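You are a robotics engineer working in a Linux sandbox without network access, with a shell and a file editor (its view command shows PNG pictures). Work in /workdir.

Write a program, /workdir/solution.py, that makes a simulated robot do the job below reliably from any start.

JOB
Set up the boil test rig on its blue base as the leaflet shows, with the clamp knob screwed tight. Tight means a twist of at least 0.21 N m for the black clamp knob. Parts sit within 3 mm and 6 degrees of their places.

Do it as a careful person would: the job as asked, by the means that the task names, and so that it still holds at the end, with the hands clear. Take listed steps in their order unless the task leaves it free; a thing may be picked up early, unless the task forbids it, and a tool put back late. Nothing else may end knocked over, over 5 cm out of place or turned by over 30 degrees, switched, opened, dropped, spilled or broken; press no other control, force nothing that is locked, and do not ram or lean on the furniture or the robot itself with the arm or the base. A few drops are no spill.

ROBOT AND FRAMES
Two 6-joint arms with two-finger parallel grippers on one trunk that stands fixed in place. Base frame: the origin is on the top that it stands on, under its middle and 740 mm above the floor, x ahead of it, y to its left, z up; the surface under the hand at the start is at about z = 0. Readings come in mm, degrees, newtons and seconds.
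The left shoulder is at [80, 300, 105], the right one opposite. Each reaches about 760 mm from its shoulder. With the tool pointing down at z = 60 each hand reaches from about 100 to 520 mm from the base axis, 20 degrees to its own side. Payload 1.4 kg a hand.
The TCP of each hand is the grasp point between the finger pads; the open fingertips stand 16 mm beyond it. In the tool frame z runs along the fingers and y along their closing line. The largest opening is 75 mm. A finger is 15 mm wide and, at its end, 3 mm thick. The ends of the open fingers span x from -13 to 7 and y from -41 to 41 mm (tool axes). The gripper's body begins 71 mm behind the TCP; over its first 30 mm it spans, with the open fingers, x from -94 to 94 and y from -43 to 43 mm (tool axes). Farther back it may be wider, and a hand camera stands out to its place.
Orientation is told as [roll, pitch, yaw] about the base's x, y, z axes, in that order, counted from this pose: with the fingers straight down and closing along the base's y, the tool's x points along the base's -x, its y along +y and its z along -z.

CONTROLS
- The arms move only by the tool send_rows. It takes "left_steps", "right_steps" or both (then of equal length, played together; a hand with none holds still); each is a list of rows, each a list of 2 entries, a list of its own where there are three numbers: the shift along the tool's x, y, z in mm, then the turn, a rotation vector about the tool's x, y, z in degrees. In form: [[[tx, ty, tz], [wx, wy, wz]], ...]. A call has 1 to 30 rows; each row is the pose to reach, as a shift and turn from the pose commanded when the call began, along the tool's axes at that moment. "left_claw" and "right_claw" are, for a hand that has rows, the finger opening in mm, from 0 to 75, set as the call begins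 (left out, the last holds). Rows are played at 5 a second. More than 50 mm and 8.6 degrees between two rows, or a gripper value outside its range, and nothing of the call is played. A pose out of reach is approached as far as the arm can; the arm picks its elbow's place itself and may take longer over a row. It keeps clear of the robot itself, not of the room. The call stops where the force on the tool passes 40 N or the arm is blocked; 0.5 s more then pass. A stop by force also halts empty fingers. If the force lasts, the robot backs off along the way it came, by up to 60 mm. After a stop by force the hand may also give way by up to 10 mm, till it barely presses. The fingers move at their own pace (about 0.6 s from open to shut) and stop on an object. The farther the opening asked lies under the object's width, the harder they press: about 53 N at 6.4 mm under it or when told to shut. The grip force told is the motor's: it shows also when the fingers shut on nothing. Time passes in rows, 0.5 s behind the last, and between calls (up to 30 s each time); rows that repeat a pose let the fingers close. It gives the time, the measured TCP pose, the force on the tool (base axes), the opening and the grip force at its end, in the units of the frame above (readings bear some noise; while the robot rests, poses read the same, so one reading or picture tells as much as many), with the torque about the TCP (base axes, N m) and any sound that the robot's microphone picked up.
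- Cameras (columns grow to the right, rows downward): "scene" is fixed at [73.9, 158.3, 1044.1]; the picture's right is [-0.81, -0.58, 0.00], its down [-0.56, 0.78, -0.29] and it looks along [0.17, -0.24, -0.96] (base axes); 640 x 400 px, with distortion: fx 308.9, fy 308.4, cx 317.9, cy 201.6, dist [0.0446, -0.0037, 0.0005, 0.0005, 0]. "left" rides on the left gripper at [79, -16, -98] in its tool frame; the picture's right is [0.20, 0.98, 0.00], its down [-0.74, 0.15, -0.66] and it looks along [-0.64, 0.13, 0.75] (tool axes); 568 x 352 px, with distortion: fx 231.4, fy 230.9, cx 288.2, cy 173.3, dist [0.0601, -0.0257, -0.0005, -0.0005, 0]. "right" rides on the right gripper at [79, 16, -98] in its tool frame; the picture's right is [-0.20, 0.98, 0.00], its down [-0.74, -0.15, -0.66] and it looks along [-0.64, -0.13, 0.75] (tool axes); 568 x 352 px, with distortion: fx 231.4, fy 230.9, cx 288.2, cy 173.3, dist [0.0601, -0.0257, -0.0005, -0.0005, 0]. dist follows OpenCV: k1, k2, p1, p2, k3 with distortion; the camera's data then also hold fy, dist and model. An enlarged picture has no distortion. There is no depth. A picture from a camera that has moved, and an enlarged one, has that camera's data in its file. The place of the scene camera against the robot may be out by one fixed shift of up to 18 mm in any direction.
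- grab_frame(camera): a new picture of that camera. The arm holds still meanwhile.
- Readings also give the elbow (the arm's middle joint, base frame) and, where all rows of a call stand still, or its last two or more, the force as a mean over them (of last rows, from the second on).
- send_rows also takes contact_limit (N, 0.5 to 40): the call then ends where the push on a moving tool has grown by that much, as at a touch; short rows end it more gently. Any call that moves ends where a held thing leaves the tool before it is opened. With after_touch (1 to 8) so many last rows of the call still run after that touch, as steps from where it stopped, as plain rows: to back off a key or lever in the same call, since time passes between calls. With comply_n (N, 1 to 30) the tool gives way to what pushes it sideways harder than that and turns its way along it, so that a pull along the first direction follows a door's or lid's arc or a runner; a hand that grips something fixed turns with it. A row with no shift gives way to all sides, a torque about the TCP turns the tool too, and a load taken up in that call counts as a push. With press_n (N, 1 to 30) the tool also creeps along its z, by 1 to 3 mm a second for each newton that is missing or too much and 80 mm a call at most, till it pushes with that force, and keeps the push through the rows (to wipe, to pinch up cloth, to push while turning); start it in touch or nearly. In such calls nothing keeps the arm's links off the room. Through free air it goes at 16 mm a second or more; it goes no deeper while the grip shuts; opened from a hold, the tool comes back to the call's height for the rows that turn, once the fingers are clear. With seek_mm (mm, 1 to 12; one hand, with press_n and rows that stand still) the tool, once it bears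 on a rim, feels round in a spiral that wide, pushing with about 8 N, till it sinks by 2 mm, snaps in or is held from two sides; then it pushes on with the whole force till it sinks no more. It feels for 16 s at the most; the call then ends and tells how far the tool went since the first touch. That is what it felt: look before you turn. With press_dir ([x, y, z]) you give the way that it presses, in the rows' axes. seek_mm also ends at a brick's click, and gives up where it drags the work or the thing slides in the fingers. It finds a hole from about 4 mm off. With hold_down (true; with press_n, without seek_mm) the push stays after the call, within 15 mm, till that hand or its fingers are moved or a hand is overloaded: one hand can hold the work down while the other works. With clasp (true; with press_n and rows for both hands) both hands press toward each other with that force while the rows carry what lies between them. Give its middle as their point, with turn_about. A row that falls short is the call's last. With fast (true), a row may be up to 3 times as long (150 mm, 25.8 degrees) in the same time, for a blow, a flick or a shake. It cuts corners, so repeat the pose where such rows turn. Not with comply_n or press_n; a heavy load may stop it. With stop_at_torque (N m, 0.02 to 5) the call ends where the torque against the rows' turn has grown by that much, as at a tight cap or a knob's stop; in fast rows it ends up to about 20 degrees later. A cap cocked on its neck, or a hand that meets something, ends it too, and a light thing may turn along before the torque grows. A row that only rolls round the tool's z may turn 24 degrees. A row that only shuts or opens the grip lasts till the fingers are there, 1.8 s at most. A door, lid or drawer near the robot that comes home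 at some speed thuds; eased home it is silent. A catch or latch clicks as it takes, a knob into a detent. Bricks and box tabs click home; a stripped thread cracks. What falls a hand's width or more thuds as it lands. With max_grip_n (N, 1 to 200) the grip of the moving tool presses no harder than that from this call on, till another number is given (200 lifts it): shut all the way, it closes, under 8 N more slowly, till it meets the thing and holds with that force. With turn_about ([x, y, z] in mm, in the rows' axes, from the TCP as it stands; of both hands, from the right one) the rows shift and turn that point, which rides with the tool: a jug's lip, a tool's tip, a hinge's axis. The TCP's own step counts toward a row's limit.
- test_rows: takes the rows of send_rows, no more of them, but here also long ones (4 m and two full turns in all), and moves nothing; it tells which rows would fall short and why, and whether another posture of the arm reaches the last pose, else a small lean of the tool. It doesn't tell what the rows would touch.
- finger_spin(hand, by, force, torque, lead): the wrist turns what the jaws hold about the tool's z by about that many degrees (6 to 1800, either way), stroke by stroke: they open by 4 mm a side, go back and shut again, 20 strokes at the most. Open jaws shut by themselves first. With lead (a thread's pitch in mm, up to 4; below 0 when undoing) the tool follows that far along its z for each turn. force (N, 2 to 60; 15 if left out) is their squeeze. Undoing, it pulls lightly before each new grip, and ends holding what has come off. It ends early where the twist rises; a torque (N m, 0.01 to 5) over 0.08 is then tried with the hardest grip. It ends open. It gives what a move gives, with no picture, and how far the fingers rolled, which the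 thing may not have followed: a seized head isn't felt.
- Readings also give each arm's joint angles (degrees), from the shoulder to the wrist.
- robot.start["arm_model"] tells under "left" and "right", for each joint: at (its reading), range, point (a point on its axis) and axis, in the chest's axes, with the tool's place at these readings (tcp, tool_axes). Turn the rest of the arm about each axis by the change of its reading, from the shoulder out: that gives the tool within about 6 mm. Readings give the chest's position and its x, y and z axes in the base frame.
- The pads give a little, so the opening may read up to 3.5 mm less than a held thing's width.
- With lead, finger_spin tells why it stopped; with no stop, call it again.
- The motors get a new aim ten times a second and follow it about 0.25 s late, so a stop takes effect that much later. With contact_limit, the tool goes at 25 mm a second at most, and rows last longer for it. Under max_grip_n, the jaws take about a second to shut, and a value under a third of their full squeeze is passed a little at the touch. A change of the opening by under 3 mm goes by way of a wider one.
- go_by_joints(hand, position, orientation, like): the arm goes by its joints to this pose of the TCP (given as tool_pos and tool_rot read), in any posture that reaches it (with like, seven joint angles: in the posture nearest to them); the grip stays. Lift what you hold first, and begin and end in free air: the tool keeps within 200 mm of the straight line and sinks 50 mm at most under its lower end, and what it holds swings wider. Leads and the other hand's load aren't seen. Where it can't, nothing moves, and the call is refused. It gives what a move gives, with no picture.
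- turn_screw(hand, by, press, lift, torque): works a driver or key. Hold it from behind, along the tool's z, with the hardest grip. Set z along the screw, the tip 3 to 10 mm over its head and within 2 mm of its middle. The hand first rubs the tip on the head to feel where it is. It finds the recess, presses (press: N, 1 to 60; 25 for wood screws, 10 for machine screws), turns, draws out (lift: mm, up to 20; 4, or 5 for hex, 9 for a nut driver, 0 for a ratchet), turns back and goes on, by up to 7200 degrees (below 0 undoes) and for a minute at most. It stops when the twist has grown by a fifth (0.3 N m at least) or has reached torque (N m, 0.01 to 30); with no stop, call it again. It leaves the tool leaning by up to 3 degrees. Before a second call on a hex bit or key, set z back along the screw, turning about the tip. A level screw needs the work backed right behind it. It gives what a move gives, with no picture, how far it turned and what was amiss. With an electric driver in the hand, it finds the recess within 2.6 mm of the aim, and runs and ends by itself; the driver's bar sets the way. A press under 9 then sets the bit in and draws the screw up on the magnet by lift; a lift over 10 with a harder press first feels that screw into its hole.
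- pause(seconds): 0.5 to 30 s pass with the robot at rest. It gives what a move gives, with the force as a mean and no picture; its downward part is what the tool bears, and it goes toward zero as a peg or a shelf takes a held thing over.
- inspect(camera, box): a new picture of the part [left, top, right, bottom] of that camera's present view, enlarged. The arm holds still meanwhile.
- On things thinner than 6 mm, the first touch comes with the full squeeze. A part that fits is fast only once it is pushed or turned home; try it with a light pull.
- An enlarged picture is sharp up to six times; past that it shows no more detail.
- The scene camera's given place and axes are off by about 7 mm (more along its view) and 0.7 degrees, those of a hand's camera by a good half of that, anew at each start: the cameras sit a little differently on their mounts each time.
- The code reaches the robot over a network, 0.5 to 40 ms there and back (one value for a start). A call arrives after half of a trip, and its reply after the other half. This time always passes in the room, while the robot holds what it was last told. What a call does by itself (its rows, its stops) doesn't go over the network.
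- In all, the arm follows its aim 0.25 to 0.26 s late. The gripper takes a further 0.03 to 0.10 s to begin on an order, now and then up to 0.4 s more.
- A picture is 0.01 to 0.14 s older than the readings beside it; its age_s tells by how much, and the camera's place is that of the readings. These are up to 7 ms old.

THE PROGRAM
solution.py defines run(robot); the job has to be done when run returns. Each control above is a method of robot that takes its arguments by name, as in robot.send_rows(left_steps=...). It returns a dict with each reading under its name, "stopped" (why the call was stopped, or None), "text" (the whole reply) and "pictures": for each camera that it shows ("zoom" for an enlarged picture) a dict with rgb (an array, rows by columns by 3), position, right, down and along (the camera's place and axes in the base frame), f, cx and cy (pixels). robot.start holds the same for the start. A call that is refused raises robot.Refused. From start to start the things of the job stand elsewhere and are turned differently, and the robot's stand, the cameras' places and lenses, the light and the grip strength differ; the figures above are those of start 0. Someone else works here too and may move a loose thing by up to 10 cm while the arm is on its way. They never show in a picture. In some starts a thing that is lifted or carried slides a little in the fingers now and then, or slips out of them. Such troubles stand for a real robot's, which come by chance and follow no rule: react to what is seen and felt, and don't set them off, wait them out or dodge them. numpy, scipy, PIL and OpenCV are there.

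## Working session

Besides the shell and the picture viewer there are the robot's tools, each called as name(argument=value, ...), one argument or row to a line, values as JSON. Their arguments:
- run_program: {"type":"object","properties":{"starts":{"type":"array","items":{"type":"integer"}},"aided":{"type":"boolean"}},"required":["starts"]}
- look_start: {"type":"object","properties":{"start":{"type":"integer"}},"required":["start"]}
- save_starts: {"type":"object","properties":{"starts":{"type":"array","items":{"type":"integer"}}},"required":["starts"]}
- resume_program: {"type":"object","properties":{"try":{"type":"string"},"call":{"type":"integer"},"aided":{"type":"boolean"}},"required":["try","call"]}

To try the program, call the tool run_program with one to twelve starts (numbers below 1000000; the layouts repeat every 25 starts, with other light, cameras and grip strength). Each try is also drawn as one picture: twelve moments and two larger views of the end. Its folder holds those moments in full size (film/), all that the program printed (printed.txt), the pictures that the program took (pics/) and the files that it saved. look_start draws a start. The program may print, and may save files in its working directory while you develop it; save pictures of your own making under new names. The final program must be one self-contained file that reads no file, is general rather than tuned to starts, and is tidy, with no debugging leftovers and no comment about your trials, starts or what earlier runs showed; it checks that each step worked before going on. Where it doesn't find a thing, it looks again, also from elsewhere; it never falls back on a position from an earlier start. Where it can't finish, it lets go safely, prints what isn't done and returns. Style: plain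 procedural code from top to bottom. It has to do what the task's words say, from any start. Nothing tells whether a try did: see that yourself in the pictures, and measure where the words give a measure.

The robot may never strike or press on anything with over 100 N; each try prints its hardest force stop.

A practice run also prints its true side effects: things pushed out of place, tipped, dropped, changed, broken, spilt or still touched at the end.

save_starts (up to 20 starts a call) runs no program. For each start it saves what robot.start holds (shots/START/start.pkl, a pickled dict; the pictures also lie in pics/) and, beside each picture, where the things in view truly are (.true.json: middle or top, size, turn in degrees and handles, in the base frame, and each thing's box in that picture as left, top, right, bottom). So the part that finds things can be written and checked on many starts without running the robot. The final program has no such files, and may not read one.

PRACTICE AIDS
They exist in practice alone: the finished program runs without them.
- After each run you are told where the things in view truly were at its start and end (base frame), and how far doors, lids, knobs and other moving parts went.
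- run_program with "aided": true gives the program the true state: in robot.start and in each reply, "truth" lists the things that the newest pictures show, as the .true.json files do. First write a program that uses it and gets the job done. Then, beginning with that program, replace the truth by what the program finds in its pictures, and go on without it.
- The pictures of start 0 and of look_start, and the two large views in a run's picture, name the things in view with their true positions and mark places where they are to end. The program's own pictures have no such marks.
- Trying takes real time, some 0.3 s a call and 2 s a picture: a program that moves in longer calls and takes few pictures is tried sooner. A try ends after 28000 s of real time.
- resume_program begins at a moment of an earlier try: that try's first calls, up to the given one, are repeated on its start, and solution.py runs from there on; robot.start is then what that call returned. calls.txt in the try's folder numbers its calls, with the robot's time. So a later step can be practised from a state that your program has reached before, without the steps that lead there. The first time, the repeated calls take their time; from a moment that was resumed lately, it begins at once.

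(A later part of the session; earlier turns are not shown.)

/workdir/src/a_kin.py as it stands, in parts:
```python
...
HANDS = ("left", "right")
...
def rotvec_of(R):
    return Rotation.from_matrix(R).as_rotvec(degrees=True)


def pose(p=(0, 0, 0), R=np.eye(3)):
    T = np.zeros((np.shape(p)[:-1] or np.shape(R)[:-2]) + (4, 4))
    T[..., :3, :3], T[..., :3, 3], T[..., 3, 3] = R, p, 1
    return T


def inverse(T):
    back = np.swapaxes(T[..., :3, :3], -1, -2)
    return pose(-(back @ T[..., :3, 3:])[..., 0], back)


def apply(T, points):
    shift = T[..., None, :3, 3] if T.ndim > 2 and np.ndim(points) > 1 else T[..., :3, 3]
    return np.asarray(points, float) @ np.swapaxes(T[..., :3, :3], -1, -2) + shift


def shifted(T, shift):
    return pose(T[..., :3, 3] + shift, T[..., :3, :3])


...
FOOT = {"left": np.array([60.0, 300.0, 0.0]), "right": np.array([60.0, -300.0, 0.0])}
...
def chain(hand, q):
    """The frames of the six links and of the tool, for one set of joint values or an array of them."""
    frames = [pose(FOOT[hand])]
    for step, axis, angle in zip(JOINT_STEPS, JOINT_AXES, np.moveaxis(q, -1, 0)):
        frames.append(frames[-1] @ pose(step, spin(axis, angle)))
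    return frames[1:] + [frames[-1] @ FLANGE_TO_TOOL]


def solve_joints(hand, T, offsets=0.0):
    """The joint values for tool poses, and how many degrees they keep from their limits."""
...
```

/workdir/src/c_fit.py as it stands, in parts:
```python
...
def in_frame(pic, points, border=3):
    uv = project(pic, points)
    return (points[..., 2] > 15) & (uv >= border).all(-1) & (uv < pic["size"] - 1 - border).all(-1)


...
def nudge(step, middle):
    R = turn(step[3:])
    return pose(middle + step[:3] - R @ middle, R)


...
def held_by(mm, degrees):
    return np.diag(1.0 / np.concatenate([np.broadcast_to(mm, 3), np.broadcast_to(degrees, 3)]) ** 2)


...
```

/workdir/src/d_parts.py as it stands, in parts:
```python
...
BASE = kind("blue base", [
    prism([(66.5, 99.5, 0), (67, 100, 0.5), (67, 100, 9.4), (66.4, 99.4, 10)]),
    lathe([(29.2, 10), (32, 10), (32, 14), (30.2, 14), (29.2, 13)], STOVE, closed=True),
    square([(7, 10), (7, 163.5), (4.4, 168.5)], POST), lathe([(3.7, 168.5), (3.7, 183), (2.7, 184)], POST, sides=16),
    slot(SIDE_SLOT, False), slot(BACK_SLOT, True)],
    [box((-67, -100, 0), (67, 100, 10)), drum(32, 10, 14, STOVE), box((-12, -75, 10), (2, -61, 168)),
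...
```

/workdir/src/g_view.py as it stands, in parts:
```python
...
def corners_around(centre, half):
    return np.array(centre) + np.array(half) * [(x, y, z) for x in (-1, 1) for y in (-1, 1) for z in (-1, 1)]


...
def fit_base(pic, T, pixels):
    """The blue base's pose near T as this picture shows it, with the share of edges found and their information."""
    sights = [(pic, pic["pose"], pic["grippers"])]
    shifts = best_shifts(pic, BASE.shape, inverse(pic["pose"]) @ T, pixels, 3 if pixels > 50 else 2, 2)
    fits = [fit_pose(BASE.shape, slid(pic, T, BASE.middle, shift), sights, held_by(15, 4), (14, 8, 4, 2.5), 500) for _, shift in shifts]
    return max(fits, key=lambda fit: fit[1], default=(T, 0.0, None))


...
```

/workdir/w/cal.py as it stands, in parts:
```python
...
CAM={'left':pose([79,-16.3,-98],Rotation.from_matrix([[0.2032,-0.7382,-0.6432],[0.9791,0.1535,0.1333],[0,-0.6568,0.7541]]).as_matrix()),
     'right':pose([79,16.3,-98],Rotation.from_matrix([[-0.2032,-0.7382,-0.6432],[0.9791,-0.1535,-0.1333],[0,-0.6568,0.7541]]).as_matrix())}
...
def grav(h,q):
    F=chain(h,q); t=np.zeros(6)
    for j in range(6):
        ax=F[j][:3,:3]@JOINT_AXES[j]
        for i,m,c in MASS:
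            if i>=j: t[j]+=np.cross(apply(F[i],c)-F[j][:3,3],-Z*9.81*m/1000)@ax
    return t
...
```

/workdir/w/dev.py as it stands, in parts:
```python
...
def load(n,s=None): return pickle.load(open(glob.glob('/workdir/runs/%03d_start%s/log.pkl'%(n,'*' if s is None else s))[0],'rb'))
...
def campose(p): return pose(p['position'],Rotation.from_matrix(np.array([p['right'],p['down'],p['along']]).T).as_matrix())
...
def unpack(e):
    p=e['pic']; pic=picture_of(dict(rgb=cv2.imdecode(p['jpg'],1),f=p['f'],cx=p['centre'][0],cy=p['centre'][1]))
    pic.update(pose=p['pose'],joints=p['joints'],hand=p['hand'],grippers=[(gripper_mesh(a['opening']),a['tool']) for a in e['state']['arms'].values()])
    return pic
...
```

run_program(
  starts=[16],
)

```text
start 16: the program crashed; ended at 44 s after 30 calls; force stops 1, the hardest at 40 N; side effects: none; picture: runs/011_start16/film.png
truly, at the start (base frame, mm): round heat tile middle [294.0, 382.0, 12.0], turned -82.0 degrees; brass test burner middle [402.0, 402.0, 11.0], turned 50.0 degrees; white wick roll middle [573.0, 262.0, 15.0], turned -167.0 degrees; copper simmer ring middle [140.0, 161.0, 6.0], turned 154.0 degrees; black spacer middle [155.0, -346.0, 30.0], turned -84.0 degrees; black spacer middle [304.0, -449.0, 12.0], turned -177.0 degrees; red pot ring middle [481.0, -434.0, 15.0], turned 140.0 degrees; small test pot middle [176.0, 269.0, 30.0], turned -171.0 degrees; cork lid middle [111.0, 2.0, 9.0], turned -7.0 degrees; orange probe bung middle [277.0, -532.0, 9.0], turned -143.0 degrees; green probe arm middle [390.0, -198.0, 19.0], turned 173.0 degrees; dial thermometer middle [178.0, -254.0, 30.0], turned 120.0 degrees; draft screen middle [425.0, 155.0, 54.0], turned -90.0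 degrees; draft screen middle [425.0, 280.0, 54.0], turned -90.0 degrees; blue rig base middle [314.0, -20.0, 102.0], turned -90.0 degrees; boil test rig board middle [344.0, -20.0, 25.0], turned -90.0 degrees
truly, at the end (base frame, mm): round heat tile middle [294.0, 382.0, 12.0], turned -82.0 degrees; brass test burner middle [402.0, 402.0, 11.0], turned 50.0 degrees; white wick roll middle [573.0, 262.0, 15.0], turned -167.0 degrees; copper simmer ring middle [140.0, 161.0, 6.0], turned 154.0 degrees; black spacer middle [304.0, -449.0, 12.0], turned -177.0 degrees; red pot ring middle [481.0, -434.0, 15.0], turned 140.0 degrees; small test pot middle [176.0, 269.0, 30.0], turned -171.0 degrees; cork lid middle [111.0, 2.0, 9.0], turned -7.0 degrees; orange probe bung middle [277.0, -532.0, 9.0], turned -143.0 degrees; green probe arm middle [390.0, -198.0, 19.0], turned 173.0 degrees; dial thermometer middle [178.0, -254.0, 30.0], turned 120.0 degrees; draft screen middle [425.0, 155.0, 54.0], turned -90.0 degrees; draft screen middle [425.0, 280.0, 54.0], turned -90.0 degrees; black clamp knob middle [256.0, -319.0, 20.0], turned -117.0 degrees; blue rig base middle [314.0, -20.0, 102.0], turned -90.0 degrees; boil test rig board middle [344.0, -20.0, 25.0], turned -90.0 degrees
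read  [-0.14 -0.14  0.45 -0.23 -0.37 -0.06] 5.800000000000001
given [-0.57 -0.19  0.57 -0.73 -0.64 -0.5 ]
read  [-0.1  -0.06  0.39 -0.21 -0.32 -0.  ]
read  [-0.1  -0.06  0.37 -0.19 -0.32 -0.  ]
read  [-0.1  -0.06  0.37 -0.19 -0.32 -0.  ]
given [-0.54 -0.16  0.53 -0.74 -0.65 -0.5 ]
read  [ 0.04 -0.08 -0.02 -0.55  0.98 -0.53] 7.299999999999999
given [-0.18  0.26 -0.45 -0.58  0.68 -0.58]
read  [-0.   -0.08 -0.03 -0.55  0.9  -0.45]
read  [-0.   -0.08 -0.03 -0.55  0.9  -0.45]
read  [-0.   -0.08 -0.03 -0.55  0.9  -0.45]
given [-0.15  0.26 -0.44 -0.58  0.7  -0.56]
read  [-0.68 -0.22 -0.13  1.96 -0.17 -1.28] 2.8000000000000007
given [-0.11  0.08 -0.1   0.53  0.3  -0.16]
read  [-0.61 -0.34 -0.11  2.08 -0.12 -0.87]
read  [-0.78 -0.08 -0.15  1.34 -0.34 -0.95]
read  [-0.78 -0.08 -0.12  1.32 -0.34 -0.95]
given [-0.01  0.03 -0.06 -0.15  0.32  0.42]
read  [-0.3   0.21 -0.17 -0.57 -0.72  0.27] 6.0
given [ 0.82  0.3  -0.13 -1.    0.31  0.89]
read  [-0.61  0.25 -0.21 -0.46 -0.93 -0.01]
read  [-0.4   0.23 -0.2  -0.49 -0.71  0.02]
read  [-0.4   0.25 -0.23 -0.48 -0.71  0.02]
given [ 0.88  0.31 -0.17 -1.    0.47  0.86]
Traceback (most recent call last):
  File "solution.py", line 1048, in run
    T0=pose([330,-100,150],tool_axes(35,30)); travel(job,arm,reach(arm,shifted(T0,40*Z))[0]); rng=np.random.default_rng(1)
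                                              ~~~~~~^^^^^^^^^^^^^^^^^^^^^^^^^^^^^^^^^^^^^^^^
  File "solution.py", line 770, in travel
    raise Trouble(f"the {arm.hand} arm was stopped on its way: {job.reading['stopped']}")
<run_path>.Trouble: the right arm was stopped on its way: stopped in row 11 (right hand): the force on the tool passed its limit at 40 N (the readings are from after the stop); the commanded pose is now the measured one
```

```bash
cd /workdir/w; cat > cal3.py <<'EOF'
exec(open('dev.py').read())
import json
exec(open('../exp/common.py').read().split('S={')[0])
exec('MASS='+open('cal.py').read().split('MASS=')[1].split('for h in HANDS')[0])
def data(run,s):
    L=[e for e in load(run,s) if e['tag']=='pic']; F=sorted(f for f in glob.glob(f'../runs/{run:03d}_start{s}/pics/*.json') if '/000_' not in f and 'true' not in f)
    B=L[-1]['state']['things'][0][1]; D={h:[] for h in HANDS}
    for e,f in zip(L,F):
        pic=unpack(e); h=pic['hand']
        if e['by']=='calibrate' or in_frame(pic,apply(inverse(pic['pose'])@B,corners_around([0,0,0],[60,90,0]))).all():
            T,sh,told=fit_base(pic,B,pic['f']*.15)
            if sh<.6: continue
            q=solve_joints(h,campose(json.load(open(f)))@inverse(CAM[h]))[0]
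            doubt=np.linalg.inv(told+held_by(20,5))+np.diag([.45]*3+[.1]*3)**2
            D[h].append((q,pic['joints'],inverse(pic['pose'])@T,np.linalg.cholesky(np.linalg.inv(doubt)).T,grav(h,q),np.sqrt(np.diag(np.linalg.inv(told)))))
    return {h:[np.array(c) for c in zip(*d)] for h,d in D.items()}
if __name__=='__main__':
    pickle.dump({s:data(10,s) for s in (2,9,12,16)},open('c3.pkl','wb'))
EOF
python3 cal3.py; cat > t.py <<'EOF'
exec(open('cal3.py').read().split('if __name')[0])
from scipy.optimize import least_squares
A=pickle.load(open('c3.pkl','rb')); TR={2:80,9:180,12:-120,16:-20}
G=dict(off=[2.5]*6,cam=[4]*3+[.45]*3,sag=[0,0,0,1,1,0],foot=[1.2]*3,tilt=[1]*2,sag2=[0,.2,.2,0,0,3],lash=[0,1,1,1,1,1],gain=[.02]*6,len=[2]*3)
def run(use,show=False):
  out=[]
  for s,D in A.items():
    sd=np.concatenate([np.array(G[k],float)*(k in use) for k in G]); n=len(sd); ix={}; i=0
    for k in G: ix[k]=slice(i,i+len(G[k])); i+=len(G[k])
    def f(x,raw=False):
        B=pose([314,TR[s],9])@nudge(np.r_[x[0],x[1],0,0,0,x[2]],0*X); o=[]
        for h,y in zip(HANDS,x[3:].reshape(2,-1)):
            q,q2,seen,W,g,_=D[h]; e=y*sd; E={k:e[v] for k,v in ix.items()}
            qq=q+E['off']+(E['sag']+E['sag2'])*g+E['lash']*np.tanh(g/.03)+E['gain']*q
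            F=chain(h,qq); C=F[-1]@CAM[h]@nudge(E['cam'],0*X)
            C=shifted(C,F[1][:,:3,2]*E['len'][0]+F[2][:,:3,0]*E['len'][1]+F[3][:,:3,0]*E['len'][2])
            C=nudge(np.r_[E['foot'],E['tilt'],0],FOOT[h])@C
            off=inverse(C@seen)@B; m=np.hstack([apply(off,BASE.middle)-BASE.middle,rotvec_of(off[:,:3,:3])])
            o+=[m] if raw else [(W@m[...,None]).ravel(),y]
        return np.vstack(o) if raw else np.concatenate(o)
    x=np.zeros(3+2*n)
    for it in range(4):
        r=f(x); J=np.column_stack([f(x+.01*d)-r for d in np.eye(len(x))])/.01; x-=np.linalg.lstsq(J,r,rcond=None)[0]
    out.append((f(x)**2).sum())
    if show:
        print(s,'base',x[:3],'rms',np.sqrt((f(x,True)**2).mean(0)),'mean',f(x,True).mean(0),len(f(x,True)))
        for y in x[3:].reshape(2,-1): print('   ',*[k+str((y*sd)[ix[k]]) for k in use])
  print(use,np.round(out))
b=['off','cam','sag','foot']
run(b)
for k in ('tilt','sag2','lash','gain','len'): run(b+[k])
run(list(G),True); print(A[16]['left'][5])
EOF
python3 t.py
```

```text
['off', 'cam', 'sag', 'foot'] [336. 262. 705. 716.]
['off', 'cam', 'sag', 'foot', 'tilt'] [198. 202. 599. 649.]
['off', 'cam', 'sag', 'foot', 'sag2'] [235. 226. 598. 650.]
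['off', 'cam', 'sag', 'foot', 'lash'] [267. 205. 530. 611.]
['off', 'cam', 'sag', 'foot', 'gain'] [183. 178. 464. 557.]
['off', 'cam', 'sag', 'foot', 'len'] [270. 247. 648. 673.]
2 base [-1.96  4.97  1.88] rms [0.69 0.71 0.68 0.32 0.13 0.17] mean [ 0.04 -0.07 -0.14  0.1  -0.02  0.02] 17
    off[ 1.07  0.08 -0.53 -0.82 -1.9  -2.24] cam[-0.02  0.37 -4.33 -0.22 -0.2  -0.26] sag[ 0.   -0.   -0.    0.9  -0.64 -0.  ] foot[ 0.05 -2.15 -1.08] tilt[ 0.1  -0.98] sag2[0.   0.05 0.25 0.   0.   0.  ] lash[-0.    0.34 -0.08 -0.13  0.1   0.  ] gain[-0.   -0.    0.    0.02 -0.01 -0.  ] len[-0.23 -2.04  0.31]
    off[ 1.09  0.63  0.32 -3.01 -0.79 -6.7 ] cam[ 3.04  3.7   0.67 -0.73  0.14 -0.27] sag[ 0.    0.   -0.    0.68  0.67 -0.  ] foot[-0.05  2.15 -0.66] tilt[ 0.18 -0.68] sag2[-0.   -0.02  0.06  0.    0.    0.  ] lash[ 0.    0.29  0.05 -0.48  0.11  0.  ] gain[-0.    0.01 -0.    0.    0.01  0.  ] len[-0.42 -0.81 -1.16]
9 base [-0.69 -0.83  0.08] rms [0.58 0.7  0.75 0.49 0.25 0.27] mean [-0.1  -0.14  0.15  0.08  0.03  0.05] 18
    off[ 0.    0.38  0.31 -0.49  0.7   0.26] cam[ 4.65 -2.23 -0.34 -0.33  0.23  0.05] sag[-0.   -0.   -0.    0.64 -0.66  0.  ] foot[ 0.01  0.23 -0.76] tilt[-0.02 -0.86] sag2[-0.    0.04 -0.04 -0.    0.    0.  ] lash[ 0.    0.09  0.05 -0.08  0.21  0.  ] gain[-0.    0.01  0.01  0.   -0.01 -0.  ] len[-0.85 -0.93  1.14]
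    off[ 0.42 -0.02 -1.96 -0.3   2.   -2.11] cam[-1.74  2.79 -1.11 -0.03  0.49  0.4 ] sag[-0.   -0.    0.    0.28  0.36  0.  ] foot[-0.01 -0.23  0.15] tilt[-0.1 -0.8] sag2[-0.    0.12  0.44  0.   -0.   -0.  ] lash[ 0.   -0.   -0.31 -0.05  0.33 -0.  ] gain[ 0.   -0.02 -0.   -0.    0.   -0.  ] len[ 0.4  -0.29  1.13]
12 base [-12.47 -11.65  -1.54] rms [0.64 0.61 1.21 0.27 0.47 0.47] mean [-0.   -0.11 -0.22 -0.03 -0.1   0.01] 16
    off[-2.24  1.38 -0.61 -0.69  0.11  1.45] cam[ 2.04  1.78  3.51 -0.16  0.09  0.06] sag[ 0.   -0.   -0.    0.64 -0.5  -0.  ] foot[-0.09 -1.08 -0.98] tilt[-0.44 -1.07] sag2[ 0.    0.06  0.11 -0.   -0.   -0.  ] lash[ 0.    0.22 -0.1  -0.11  0.51 -0.  ] gain[-0.01 -0.    0.    0.   -0.   -0.  ] len[-0.19  0.12 -0.05]
    off[-1.92 -1.66  0.01 -0.   -0.37  1.09] cam[ 0.28  2.73 -0.85  0.98  0.07  0.1 ] sag[-0.    0.    0.    2.07 -1.21 -0.  ] foot[ 0.09  1.08 -1.47] tilt[ 0.01 -0.43] sag2[-0.    0.32  0.07  0.    0.    0.  ] lash[-0.    0.57  0.    0.    0.4  -0.  ] gain[-0.   -0.02  0.01  0.02 -0.02 -0.  ] len[-4.45 -2.59  1.9 ]
16 base [-18.75  -5.54  -0.37] rms [1.32 1.46 1.63 0.35 0.43 0.24] mean [ 0.04  0.06 -0.1  -0.02  0.05  0.02] 17
    off[-0.57  0.02  2.    1.86  1.03  0.67] cam[ 5.98 -2.32 -1.73  0.17  0.28  0.06] sag[ 0.   -0.   -0.    0.67 -0.27  0.  ] foot[-0.05 -1.28 -1.37] tilt[-0.22 -0.77] sag2[-0.    0.01 -0.17  0.    0.   -0.  ] lash[-0.    0.63  0.32  0.3   0.15  0.  ] gain[-0.    0.01  0.    0.   -0.01  0.  ] len[ 0.64 -0.42 -0.36]
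    off[-1.69  0.21  0.27  0.45 -0.25 -3.01] cam[-4.43  0.41 -6.85 -0.55 -0.01  0.01] sag[ 0.   -0.   -0.    1.26 -0.68 -0.  ] foot[ 0.05  1.28 -1.68] tilt[-0.53 -0.72] sag2[-0.    0.38  0.34 -0.   -0.   -0.  ] lash[ 0.   -0.8   0.04  0.07  0.34  0.  ] gain[0.   0.01 0.03 0.03 0.01 0.  ] len[-0.11 -2.37  2.49]
['off', 'cam', 'sag', 'foot', 'tilt', 'sag2', 'lash', 'gain', 'len'] [102.  69. 308. 419.]
[[0.96 1.03 2.01 0.7  0.58 0.43]
 [0.34 0.73 0.88 0.51 0.24 0.21]
 [0.49 0.42 0.85 0.3  0.29 0.2 ]
 [0.54 0.29 0.72 0.2  0.32 0.21]
 [0.27 0.46 0.64 0.27 0.18 0.17]
 [0.24 0.38 0.4  0.24 0.14 0.15]
 [0.67 0.7  0.83 0.28 0.28 0.26]
 [0.27 0.8  0.81 0.26 0.2  0.2 ]]
```

```bash
cd /workdir && ls && wc -l src/*.py && cat mk.sh
```

```text
exp
mk.sh
pics
runs
shots
solution.py
src
start0
w
  150 src/a_kin.py
   88 src/b_mesh.py
  176 src/c_fit.py
  104 src/d_parts.py
  155 src/e_space.py
  120 src/f_motion.py
  224 src/g_view.py
 1017 total
#!/bin/bash
cat "$@" > /workdir/solution.py
```

```bash
cd /workdir && cat src/a_kin.py src/b_mesh.py src/c_fit.py
```

```text
import math
from types import SimpleNamespace as Record

import cv2
import numpy as np
from scipy.sparse.csgraph import dijkstra
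from scipy.spatial.transform import Rotation


class Trouble(Exception):
    """A step that could not be done as planned."""


# ---------------------------------------------------------------- poses
# A pose is a 4 x 4 matrix in millimetres, or an array of them; angles are in degrees.

X, Y, Z = np.eye(3)
HANDS = ("left", "right")


def unit(v):
    v = np.asarray(v, float)
    return v / np.maximum(np.linalg.norm(v, axis=-1, keepdims=True), 1e-12)


def norm(v):
    return float(np.linalg.norm(v))


def turn(rotvec):
    return cv2.Rodrigues(np.radians(np.asarray(rotvec, float)))[0]


def spin(axis, angles):
    """Turns about one unit axis by an array of angles."""
    x, y, z = axis
    K, a = np.array([[0, -z, y], [z, 0, -x], [-y, x, 0]]), np.radians(angles)[..., None, None]
    return np.eye(3) + np.sin(a) * K + (1 - np.cos(a)) * (K @ K)


def rotvec_of(R):
    return Rotation.from_matrix(R).as_rotvec(degrees=True)


def pose(p=(0, 0, 0), R=np.eye(3)):
    T = np.zeros((np.shape(p)[:-1] or np.shape(R)[:-2]) + (4, 4))
    T[..., :3, :3], T[..., :3, 3], T[..., 3, 3] = R, p, 1
    return T


def inverse(T):
    back = np.swapaxes(T[..., :3, :3], -1, -2)
    return pose(-(back @ T[..., :3, 3:])[..., 0], back)


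def apply(T, points):
    shift = T[..., None, :3, 3] if T.ndim > 2 and np.ndim(points) > 1 else T[..., :3, 3]
    return np.asarray(points, float) @ np.swapaxes(T[..., :3, :3], -1, -2) + shift


def shifted(T, shift):
    return pose(T[..., :3, 3] + shift, T[..., :3, :3])


def turned(T, rotvec, about):
    R = turn(rotvec)
    return pose(about - R @ about, R) @ T


def angle_between(a, b):
    return math.degrees(math.acos(np.clip(unit(a) @ unit(b), -1, 1)))


def wrap(angle, period=360.0):
    return (angle + period / 2) % period - period / 2


def heading(angle):
    return np.array([math.cos(math.radians(angle)), math.sin(math.radians(angle)), 0.0])


def bearing(v):
    return math.degrees(math.atan2(v[1], v[0]))


def between(A, B, s):
    return pose(A[:3, 3] + s * (B[:3, 3] - A[:3, 3]), turn(s * rotvec_of(B[:3, :3] @ A[:3, :3].T)) @ A[:3, :3])


def gap(A, B):
    return norm(A[:3, 3] - B[:3, 3]), norm(rotvec_of(A[:3, :3] @ B[:3, :3].T))


TOOL_DOWN = np.diag([-1.0, 1.0, -1.0])


def tool_axes(yaw, lean):
    """Fingers closing level, leaning from straight down toward the heading yaw."""
    return turn(Z * yaw) @ turn(-Y * lean) @ TOOL_DOWN


# ---------------------------------------------------------------- arm kinematics
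# Joint values here: swing, shoulder, elbow, wrist pitch, wrist yaw, roll, the same way round for both arms.

FOOT = {"left": np.array([60.0, 300.0, 0.0]), "right": np.array([60.0, -300.0, 0.0])}
SHOULDER = np.array([20.0, 0.0, 105.0])
UPPER_ARM = np.array([0.0, 0.0, 264.0])
FOREARM = np.array([245.0, 0.0, 60.0])
WRIST = np.array([74.0, 0.0, 0.0])
FLANGE_TO_TOOL = pose([166.3, 0.0, -44.0], np.array([[0.0, 0, 1], [0, 1, 0], [-1, 0, 0]]))
JOINT_AXES = np.array([Z, Y, Y, Y, -Z, X])
JOINT_STEPS = np.array([0 * X, SHOULDER, UPPER_ARM, FOREARM, WRIST, 0 * X])
LOWEST = np.array([-148.0, -88, -88, -88, -88, -118])
HIGHEST = np.array([148.0, 118, 85, 88, 88, 118])


def chain(hand, q):
    """The frames of the six links and of the tool, for one set of joint values or an array of them."""
    frames = [pose(FOOT[hand])]
    for step, axis, angle in zip(JOINT_STEPS, JOINT_AXES, np.moveaxis(q, -1, 0)):
        frames.append(frames[-1] @ pose(step, spin(axis, angle)))
    return frames[1:] + [frames[-1] @ FLANGE_TO_TOOL]


def solve_joints(hand, T, offsets=0.0):
    """The joint values for tool poses, and how many degrees they keep from their limits."""
    x, z = T[..., :3, 0], T[..., :3, 2]
    w = T[..., :3, 3] - 166.3 * z - 44.0 * x - FOOT[hand]
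    swing = np.arctan2(w[..., 1], w[..., 0])
    c, s = np.cos(swing), np.sin(swing)
    z_out, z_side = c * z[..., 0] + s * z[..., 1], c * z[..., 1] - s * z[..., 0]
    x_out = c * x[..., 0] + s * x[..., 1]
    y_out = c * T[..., 0, 1] + s * T[..., 1, 1]
    pitch = np.arctan2(-z[..., 2], z_out)
    yaw = -np.arcsin(np.clip(z_side, -1, 1))
    sp, cp = np.sin(pitch), np.cos(pitch)
    roll = np.arctan2(sp * y_out + cp * T[..., 2, 1], -(sp * x_out + cp * x[..., 2]))
    out = np.hypot(w[..., 0], w[..., 1]) - SHOULDER[0] - WRIST[0] * cp
    up = w[..., 2] - SHOULDER[2] + WRIST[0] * sp
    a, b, d = norm(UPPER_ARM), norm(FOREARM), np.hypot(out, up)
    shoulder = np.arctan2(out, up) - np.arccos(np.clip((a * a + d * d - b * b) / (2 * a * d), -1, 1))
    elbow = np.arccos(np.clip((d * d - a * a - b * b) / (2 * a * b), -1, 1)) - math.atan2(FOREARM[0], FOREARM[2])
    q = np.degrees(np.stack([swing, shoulder, elbow, pitch - shoulder - elbow, yaw, roll], -1))
    room = np.minimum(q - offsets - LOWEST, HIGHEST + offsets - q).min(-1)
    return q, np.minimum(room, (a + b - 6 - d) / 2)


def tool_reading(hand, reading):
    R = Rotation.from_euler("xyz", reading[hand + "_tool_rot"], degrees=True).as_matrix()
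    return pose(reading[hand + "_tool_pos"], R @ TOOL_DOWN)


# ---------------------------------------------------------------- meshes

def loft(rings, closed=False):
    """A solid through a row of outlines with equally many points; capped, or closed on itself like a tyre."""
    rings = np.asarray(rings, float)
    m, n = rings.shape[:2]
    i, j = np.meshgrid(np.arange(m if closed else m - 1), np.arange(n), indexing="ij")
    a, b, c, d = (((i + di) % m * n + (j + dj) % n).ravel() for di, dj in ((0, 0), (0, 1), (1, 1), (1, 0)))
    faces = [np.stack([a, b, c], 1), np.stack([a, c, d], 1)]
    if not closed:
        k = np.arange(1, n - 1)
        faces += [np.stack([0 * k, k + 1, k], 1), np.stack([0 * k, k, k + 1], 1) + (m - 1) * n]
    return rings.reshape(-1, 3), np.vstack(faces)


def lathe(profile, at=(0, 0), closed=False, sides=40):
    """Turn a profile of (radius, height) about an upright axis."""
    a = np.arange(sides) * 2 * math.pi / sides
    grow = 1 + (1 - math.cos(math.pi / sides)) * 2 / 3
    return loft([np.stack([at[0] + grow * r * np.cos(a), at[1] + grow * r * np.sin(a), z + 0 * a], 1)
                 for r, z in profile], closed)


def prism(profile, at=(0, 0), closed=False):
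    """A solid of rectangular sections (half length in x, half length in y, height)."""
    return loft([[(at[0] + sx * hx, at[1] + sy * hy, z) for sx, sy in ((1, 1), (-1, 1), (-1, -1), (1, -1))]
                 for hx, hy, z in profile], closed)


def square(profile, at=(0, 0), closed=False):
    return prism([(h, h, z) for h, z in profile], at, closed)


def placed(T, solid):
    return apply(T, solid[0]), solid[1]


def mesh(*solids, sharp=0.85):
    """Join solids and list their edges with the two faces at each; sharp is the cosine under which a fold shows."""
    starts = np.cumsum([0] + [len(v) for v, _ in solids])
    V = np.vstack([v for v, _ in solids])
    F = np.vstack([f + s for (_, f), s in zip(solids, starts)])
    N = unit(np.cross(V[F[:, 1]] - V[F[:, 0]], V[F[:, 2]] - V[F[:, 0]]))
    ends = np.sort(np.stack([F, np.roll(F, -1, 1)], 2).reshape(-1, 2), 1)
    order = np.lexsort(ends.T)
    ends, sides = ends[order][::2], (order // 3).reshape(-1, 2)
    bend = (N[sides[:, 0]] * N[sides[:, 1]]).sum(1)
    real = bend < 0.99999
    middle = (V.min(0) + V.max(0)) / 2
    return {"V": V, "F": F, "N": N, "D": (N * V[F[:, 0]]).sum(1), "ends": ends[real], "sides": sides[real],
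            "fold": bend[real] < sharp, "middle": middle, "radius": np.linalg.norm(V - middle, axis=1).max()}


def hidden(shape, eye, points, margin=0.5):
    """Which points does the shape hide from the eye? All in the shape's own frame."""
    rays = points - eye
    to_middle = shape["middle"] - eye
    along = np.clip(rays @ to_middle / (rays * rays).sum(1), 0, 1)
    near = np.flatnonzero(np.linalg.norm(along[:, None] * rays - to_middle, axis=1) < shape["radius"])
    result = np.zeros(len(points), bool)
    height = shape["N"] @ eye - shape["D"]
    front = height > 0
    if len(near) and front.any():
        a, b, c = (shape["V"][shape["F"][front]] - eye).transpose(1, 0, 2)
        rays = rays[near].astype(np.float32)
        walls = [rays @ np.cross(u, v).astype(np.float32).T for u, v in ((b, a), (c, b), (a, c))]
        i, j = np.nonzero((walls[0] >= 0) & (walls[1] >= 0) & (walls[2] >= 0))
        slope = (rays[i] * shape["N"][front][j]).sum(1)
        reach = -height[front][j] / np.minimum(slope, -1e-9)
        result[near[i[(1 - reach) * np.linalg.norm(rays[i], axis=1) > margin]]] = True
    return result


def edge_points(shape, eye, count):
    """Points spread along the edges that show from the eye: place, direction, and whether it is an outline."""
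    front = (shape["N"] @ eye > shape["D"])[shape["sides"]]
    outline = front[:, 0] != front[:, 1]
    use = np.flatnonzero(outline | (front[:, 0] & shape["fold"]))
    a, b = shape["V"][shape["ends"][use]].transpose(1, 0, 2)
    length = np.linalg.norm(np.cross(b - a, unit(a - eye)), axis=1) + 1e-9
    total = np.cumsum(length)
    spots = (np.arange(count) + 0.5) * total[-1] / count
    k = np.searchsorted(total, spots)
    points = b[k] - ((total[k] - spots) / length[k])[:, None] * (b - a)[k]
    seen = ~hidden(shape, eye, points)
    return points[seen], unit(b - a)[k][seen], outline[use][k][seen]


# ---------------------------------------------------------------- pictures and edge fitting
# A picture keeps its lens data and its tones on a log scale, so that edges count alike in light and shade.

LOG_TONE = np.log(np.arange(256) + 20.0).astype(np.float32)


def picture_of(shot):
    rgb = np.ascontiguousarray(shot["rgb"])
    return {"rgb": rgb, "tone": cv2.GaussianBlur(LOG_TONE[rgb], (0, 0), 0.7), "f": float(shot["f"]),
            "centre": np.array([shot["cx"], shot["cy"]], float), "size": np.array(rgb.shape[1::-1])}


def project(pic, points):
    return pic["f"] * points[..., :2] / np.maximum(points[..., 2:], 1.0) + pic["centre"]


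def in_frame(pic, points, border=3):
    uv = project(pic, points)
    return (points[..., 2] > 15) & (uv >= border).all(-1) & (uv < pic["size"] - 1 - border).all(-1)


def sample(image, uv):
    return cv2.remap(image, uv.astype(np.float32), None, cv2.INTER_LINEAR, borderMode=cv2.BORDER_REPLICATE)


def visible_edges(pic, shape, T, count, blockers=()):
    """The shape's edge points that the picture shows; T and the blockers' poses are in the camera's frame."""
    points, ways, outline = edge_points(shape, inverse(T)[:3, 3], count)
    seen = apply(T, points)
    keep = in_frame(pic, seen)
    for other, To in blockers:
        back = inverse(To)
        keep[keep] = ~hidden(other, back[:3, 3], apply(back, seen[keep]))
    return points[keep], ways[keep], outline[keep]


def edge_normals(pic, T, points, ways):
    seen = apply(T, points)
    uv = project(pic, seen)
    along = unit(project(pic, seen + 0.1 * ways @ T[:3, :3].T) - uv)
    return uv, np.stack([-along[:, 1], along[:, 0]], 1), along


def edge_strength(pic, uv, across, along, offsets):
    """How sharply the tone changes across each edge at each offset, less what changes along it."""
    spots = uv[:, None] + offsets[None, :, None] * across[:, None]

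    def tone(a, b):
        return sample(pic["tone"], spots + (a * across + b * along)[:, None])

    corners = tone(1, 1.5), tone(1, -1.5), tone(-1, 1.5), tone(-1, -1.5)
    step = np.linalg.norm(corners[0] + corners[1] - corners[2] - corners[3] + tone(1, 0) - tone(-1, 0), axis=2) / 3
    drift = np.linalg.norm(corners[0] - corners[1] + corners[2] - corners[3], axis=2) / 3
    return np.maximum(step - drift, 0)


def edge_candidates(pic, uv, across, along, reach):
    """For each point, the offsets of the edges found across it and how much each counts (0 to 1)."""
    offsets = np.arange(-reach - 1, reach + 2.0)
    g = edge_strength(pic, uv, across, along, offsets)
    before, here, after = g[:, :-2], g[:, 1:-1], g[:, 2:]
    peak = (here > before) & (here >= after)
    exact = offsets[1:-1] + np.clip(0.5 * (after - before) / np.maximum(2 * here - before - after, 1e-6), -0.5, 0.5)
    weight = np.where(peak, here ** 2 / (here ** 2 + 0.06 ** 2), 0) * (0.5 + 0.5 * here / (here.max(1, keepdims=True) + 1e-6))
    best = np.argsort(-weight, 1)[:, :5]
    return np.take_along_axis(exact, best, 1), np.take_along_axis(weight, best, 1)


def match(found, weight, offset, spread):
    """Each point's distance to the edge that best explains it, and the trust in that."""
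    likely = weight * np.exp(-0.5 * ((found - offset[:, None]) / spread) ** 2)
    total = likely.sum(1)
    return (likely * found).sum(1) / np.maximum(total, 1e-9) - offset, total / (total + 0.15)


def motion_rows(pic, T, points, across, middle):
    """Pixels that each point moves across its edge per mm and degree of the shape's own motion."""
    seen = apply(T, points)
    flat = seen[:, :2] / seen[:, 2:]
    pull = np.column_stack([across, -(across * flat).sum(1)]) * (pic["f"] / seen[:, 2:]) @ T[:3, :3]
    return np.hstack([pull, np.radians(np.cross(points - middle, pull))])


def nudge(step, middle):
    R = turn(step[3:])
    return pose(middle + step[:3] - R @ middle, R)


def nudge_of(T, middle):
    return np.concatenate([apply(T, middle) - middle, rotvec_of(T[:3, :3])])


def fit_pose(shape, T, sights, prior, reach=(10, 5, 2.5), count=320):
    """Move a shape from T till its edges lie on those in the pictures.

    sights holds (picture, camera pose, blockers); prior is the information (6 x 6) that holds the shape
    to T, on its own axes. Gives the pose, the share of edges found and the information the pictures add.
    """
    start, middle = T, shape["middle"]
    share, told = 0.0, np.zeros((6, 6))
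    for pixels in reach:
        data = []
        for pic, C, blockers in sights:
            back = inverse(C)
            points, ways, outline = visible_edges(pic, shape, back @ T, count, [(m, back @ To) for m, To in blockers])
            if len(points) > 5:
                uv, across, along = edge_normals(pic, back @ T, points, ways)
                data.append((motion_rows(pic, back @ T, points, across, middle), np.where(outline, 1.0, 0.7),
                             *edge_candidates(pic, uv, across, along, math.ceil(max(1.5 * pixels, 4)))))
        if not data:
            return T, 0.0, told
        J, worth = np.vstack([d[0] for d in data]), np.concatenate([d[1] for d in data])
        found, weight = np.vstack([d[2] for d in data]), np.vstack([d[3] for d in data])
        gone, step = nudge_of(inverse(start) @ T, middle), np.zeros(6)
        for spread in pixels * np.array([0.8, 0.8, 0.65, 0.5, 0.4, 0.4]):
            miss, trust = match(found, weight, J @ step, spread)
            w = trust * worth / (POINTS_PER_CLUE * max(spread, 1.0) ** 2)
            told = J.T @ (J * w[:, None])
            step += np.linalg.solve(told + prior, J.T @ (w * miss) - prior @ (gone + step))
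        share = float((weight * np.exp(-0.5 * ((found - (J @ step)[:, None]) / 1.3) ** 2)).max(1) @ worth / worth.sum())
        T = T @ nudge(step, middle)
    return T, share, told


POINTS_PER_CLUE = 6.0


def held_by(mm, degrees):
    return np.diag(1.0 / np.concatenate([np.broadcast_to(mm, 3), np.broadcast_to(degrees, 3)]) ** 2)


def edge_maps(pic, shrink):
    """For eight directions, how much of an edge runs that way at each pixel of the shrunk picture."""
    if ("edges", shrink) not in pic:
        tone = cv2.resize(pic["tone"], None, fx=1 / shrink, fy=1 / shrink, interpolation=cv2.INTER_AREA)
        gx, gy = (cv2.Sobel(tone, cv2.CV_32F, dx, 1 - dx, scale=0.25) for dx in (1, 0))
        xx, xy, yy = (gx * gx).sum(2), (gx * gy).sum(2), (gy * gy).sum(2)
        power = np.hypot(xx - yy, 2 * xy)
        way, strength = np.arctan2(2 * xy, xx - yy), power / (power + 0.08 ** 2)
        maps = []
        for k in range(8):
            here = strength * np.maximum(np.cos(way - k * math.pi / 4), 0) ** 2
            maps.append((cv2.GaussianBlur(here, (0, 0), 0.8) - 0.6 * cv2.blur(here, (13, 13))).astype(np.float32))
        pic["edges", shrink] = maps
    return pic["edges", shrink]


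def window(image, left, top, width, height):
    """A part of the image, filled up with zeros beyond its border."""
    if left >= 0 and top >= 0 and left + width <= image.shape[1] and top + height <= image.shape[0]:
        return image[top:top + height, left:left + width]
    part = np.zeros((height, width) + image.shape[2:], image.dtype)
    x0, y0, x1, y1 = max(left, 0), max(top, 0), min(left + width, image.shape[1]), min(top + height, image.shape[0])
    if x1 > x0 and y1 > y0:
        part[y0 - top:y1 - top, x0 - left:x1 - left] = image[y0:y1, x0:x1]
    return part


def best_shifts(pic, shape, T, pixels, shrink=2, most=3, count=160):
    """Slide the shape's edges over the picture; the best shifts as (score, shift in pixels)."""
    points, ways, outline = edge_points(shape, inverse(T)[:3, 3], count)
    ahead = apply(T, points)[:, 2] > 15
    if ahead.sum() < 8:
        return []
    uv, across, _ = edge_normals(pic, T, points[ahead], ways[ahead])
    maps, r = edge_maps(pic, shrink), int(pixels / shrink)
    kinds = np.round(np.arctan2(across[:, 1], across[:, 0]) * 8 / math.pi).astype(int) % 8
    worth = np.where(outline[ahead], 1.0, 0.6)
    score = np.zeros((2 * r + 1, 2 * r + 1), np.float32)
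    for (x, y), kind, w in zip(np.round((uv + 0.5) / shrink - 0.5).astype(int) - r, kinds, worth / worth.sum()):
        score += np.float32(w) * window(maps[kind], x, y, 2 * r + 1, 2 * r + 1)
    peaks = np.argwhere(score == cv2.dilate(score, np.ones((7, 7))))
    peaks = peaks[np.argsort(-score[peaks[:, 0], peaks[:, 1]])[:most]]
    return [(float(score[y, x]), shrink * np.array([x - r, y - r], float)) for y, x in peaks]
```

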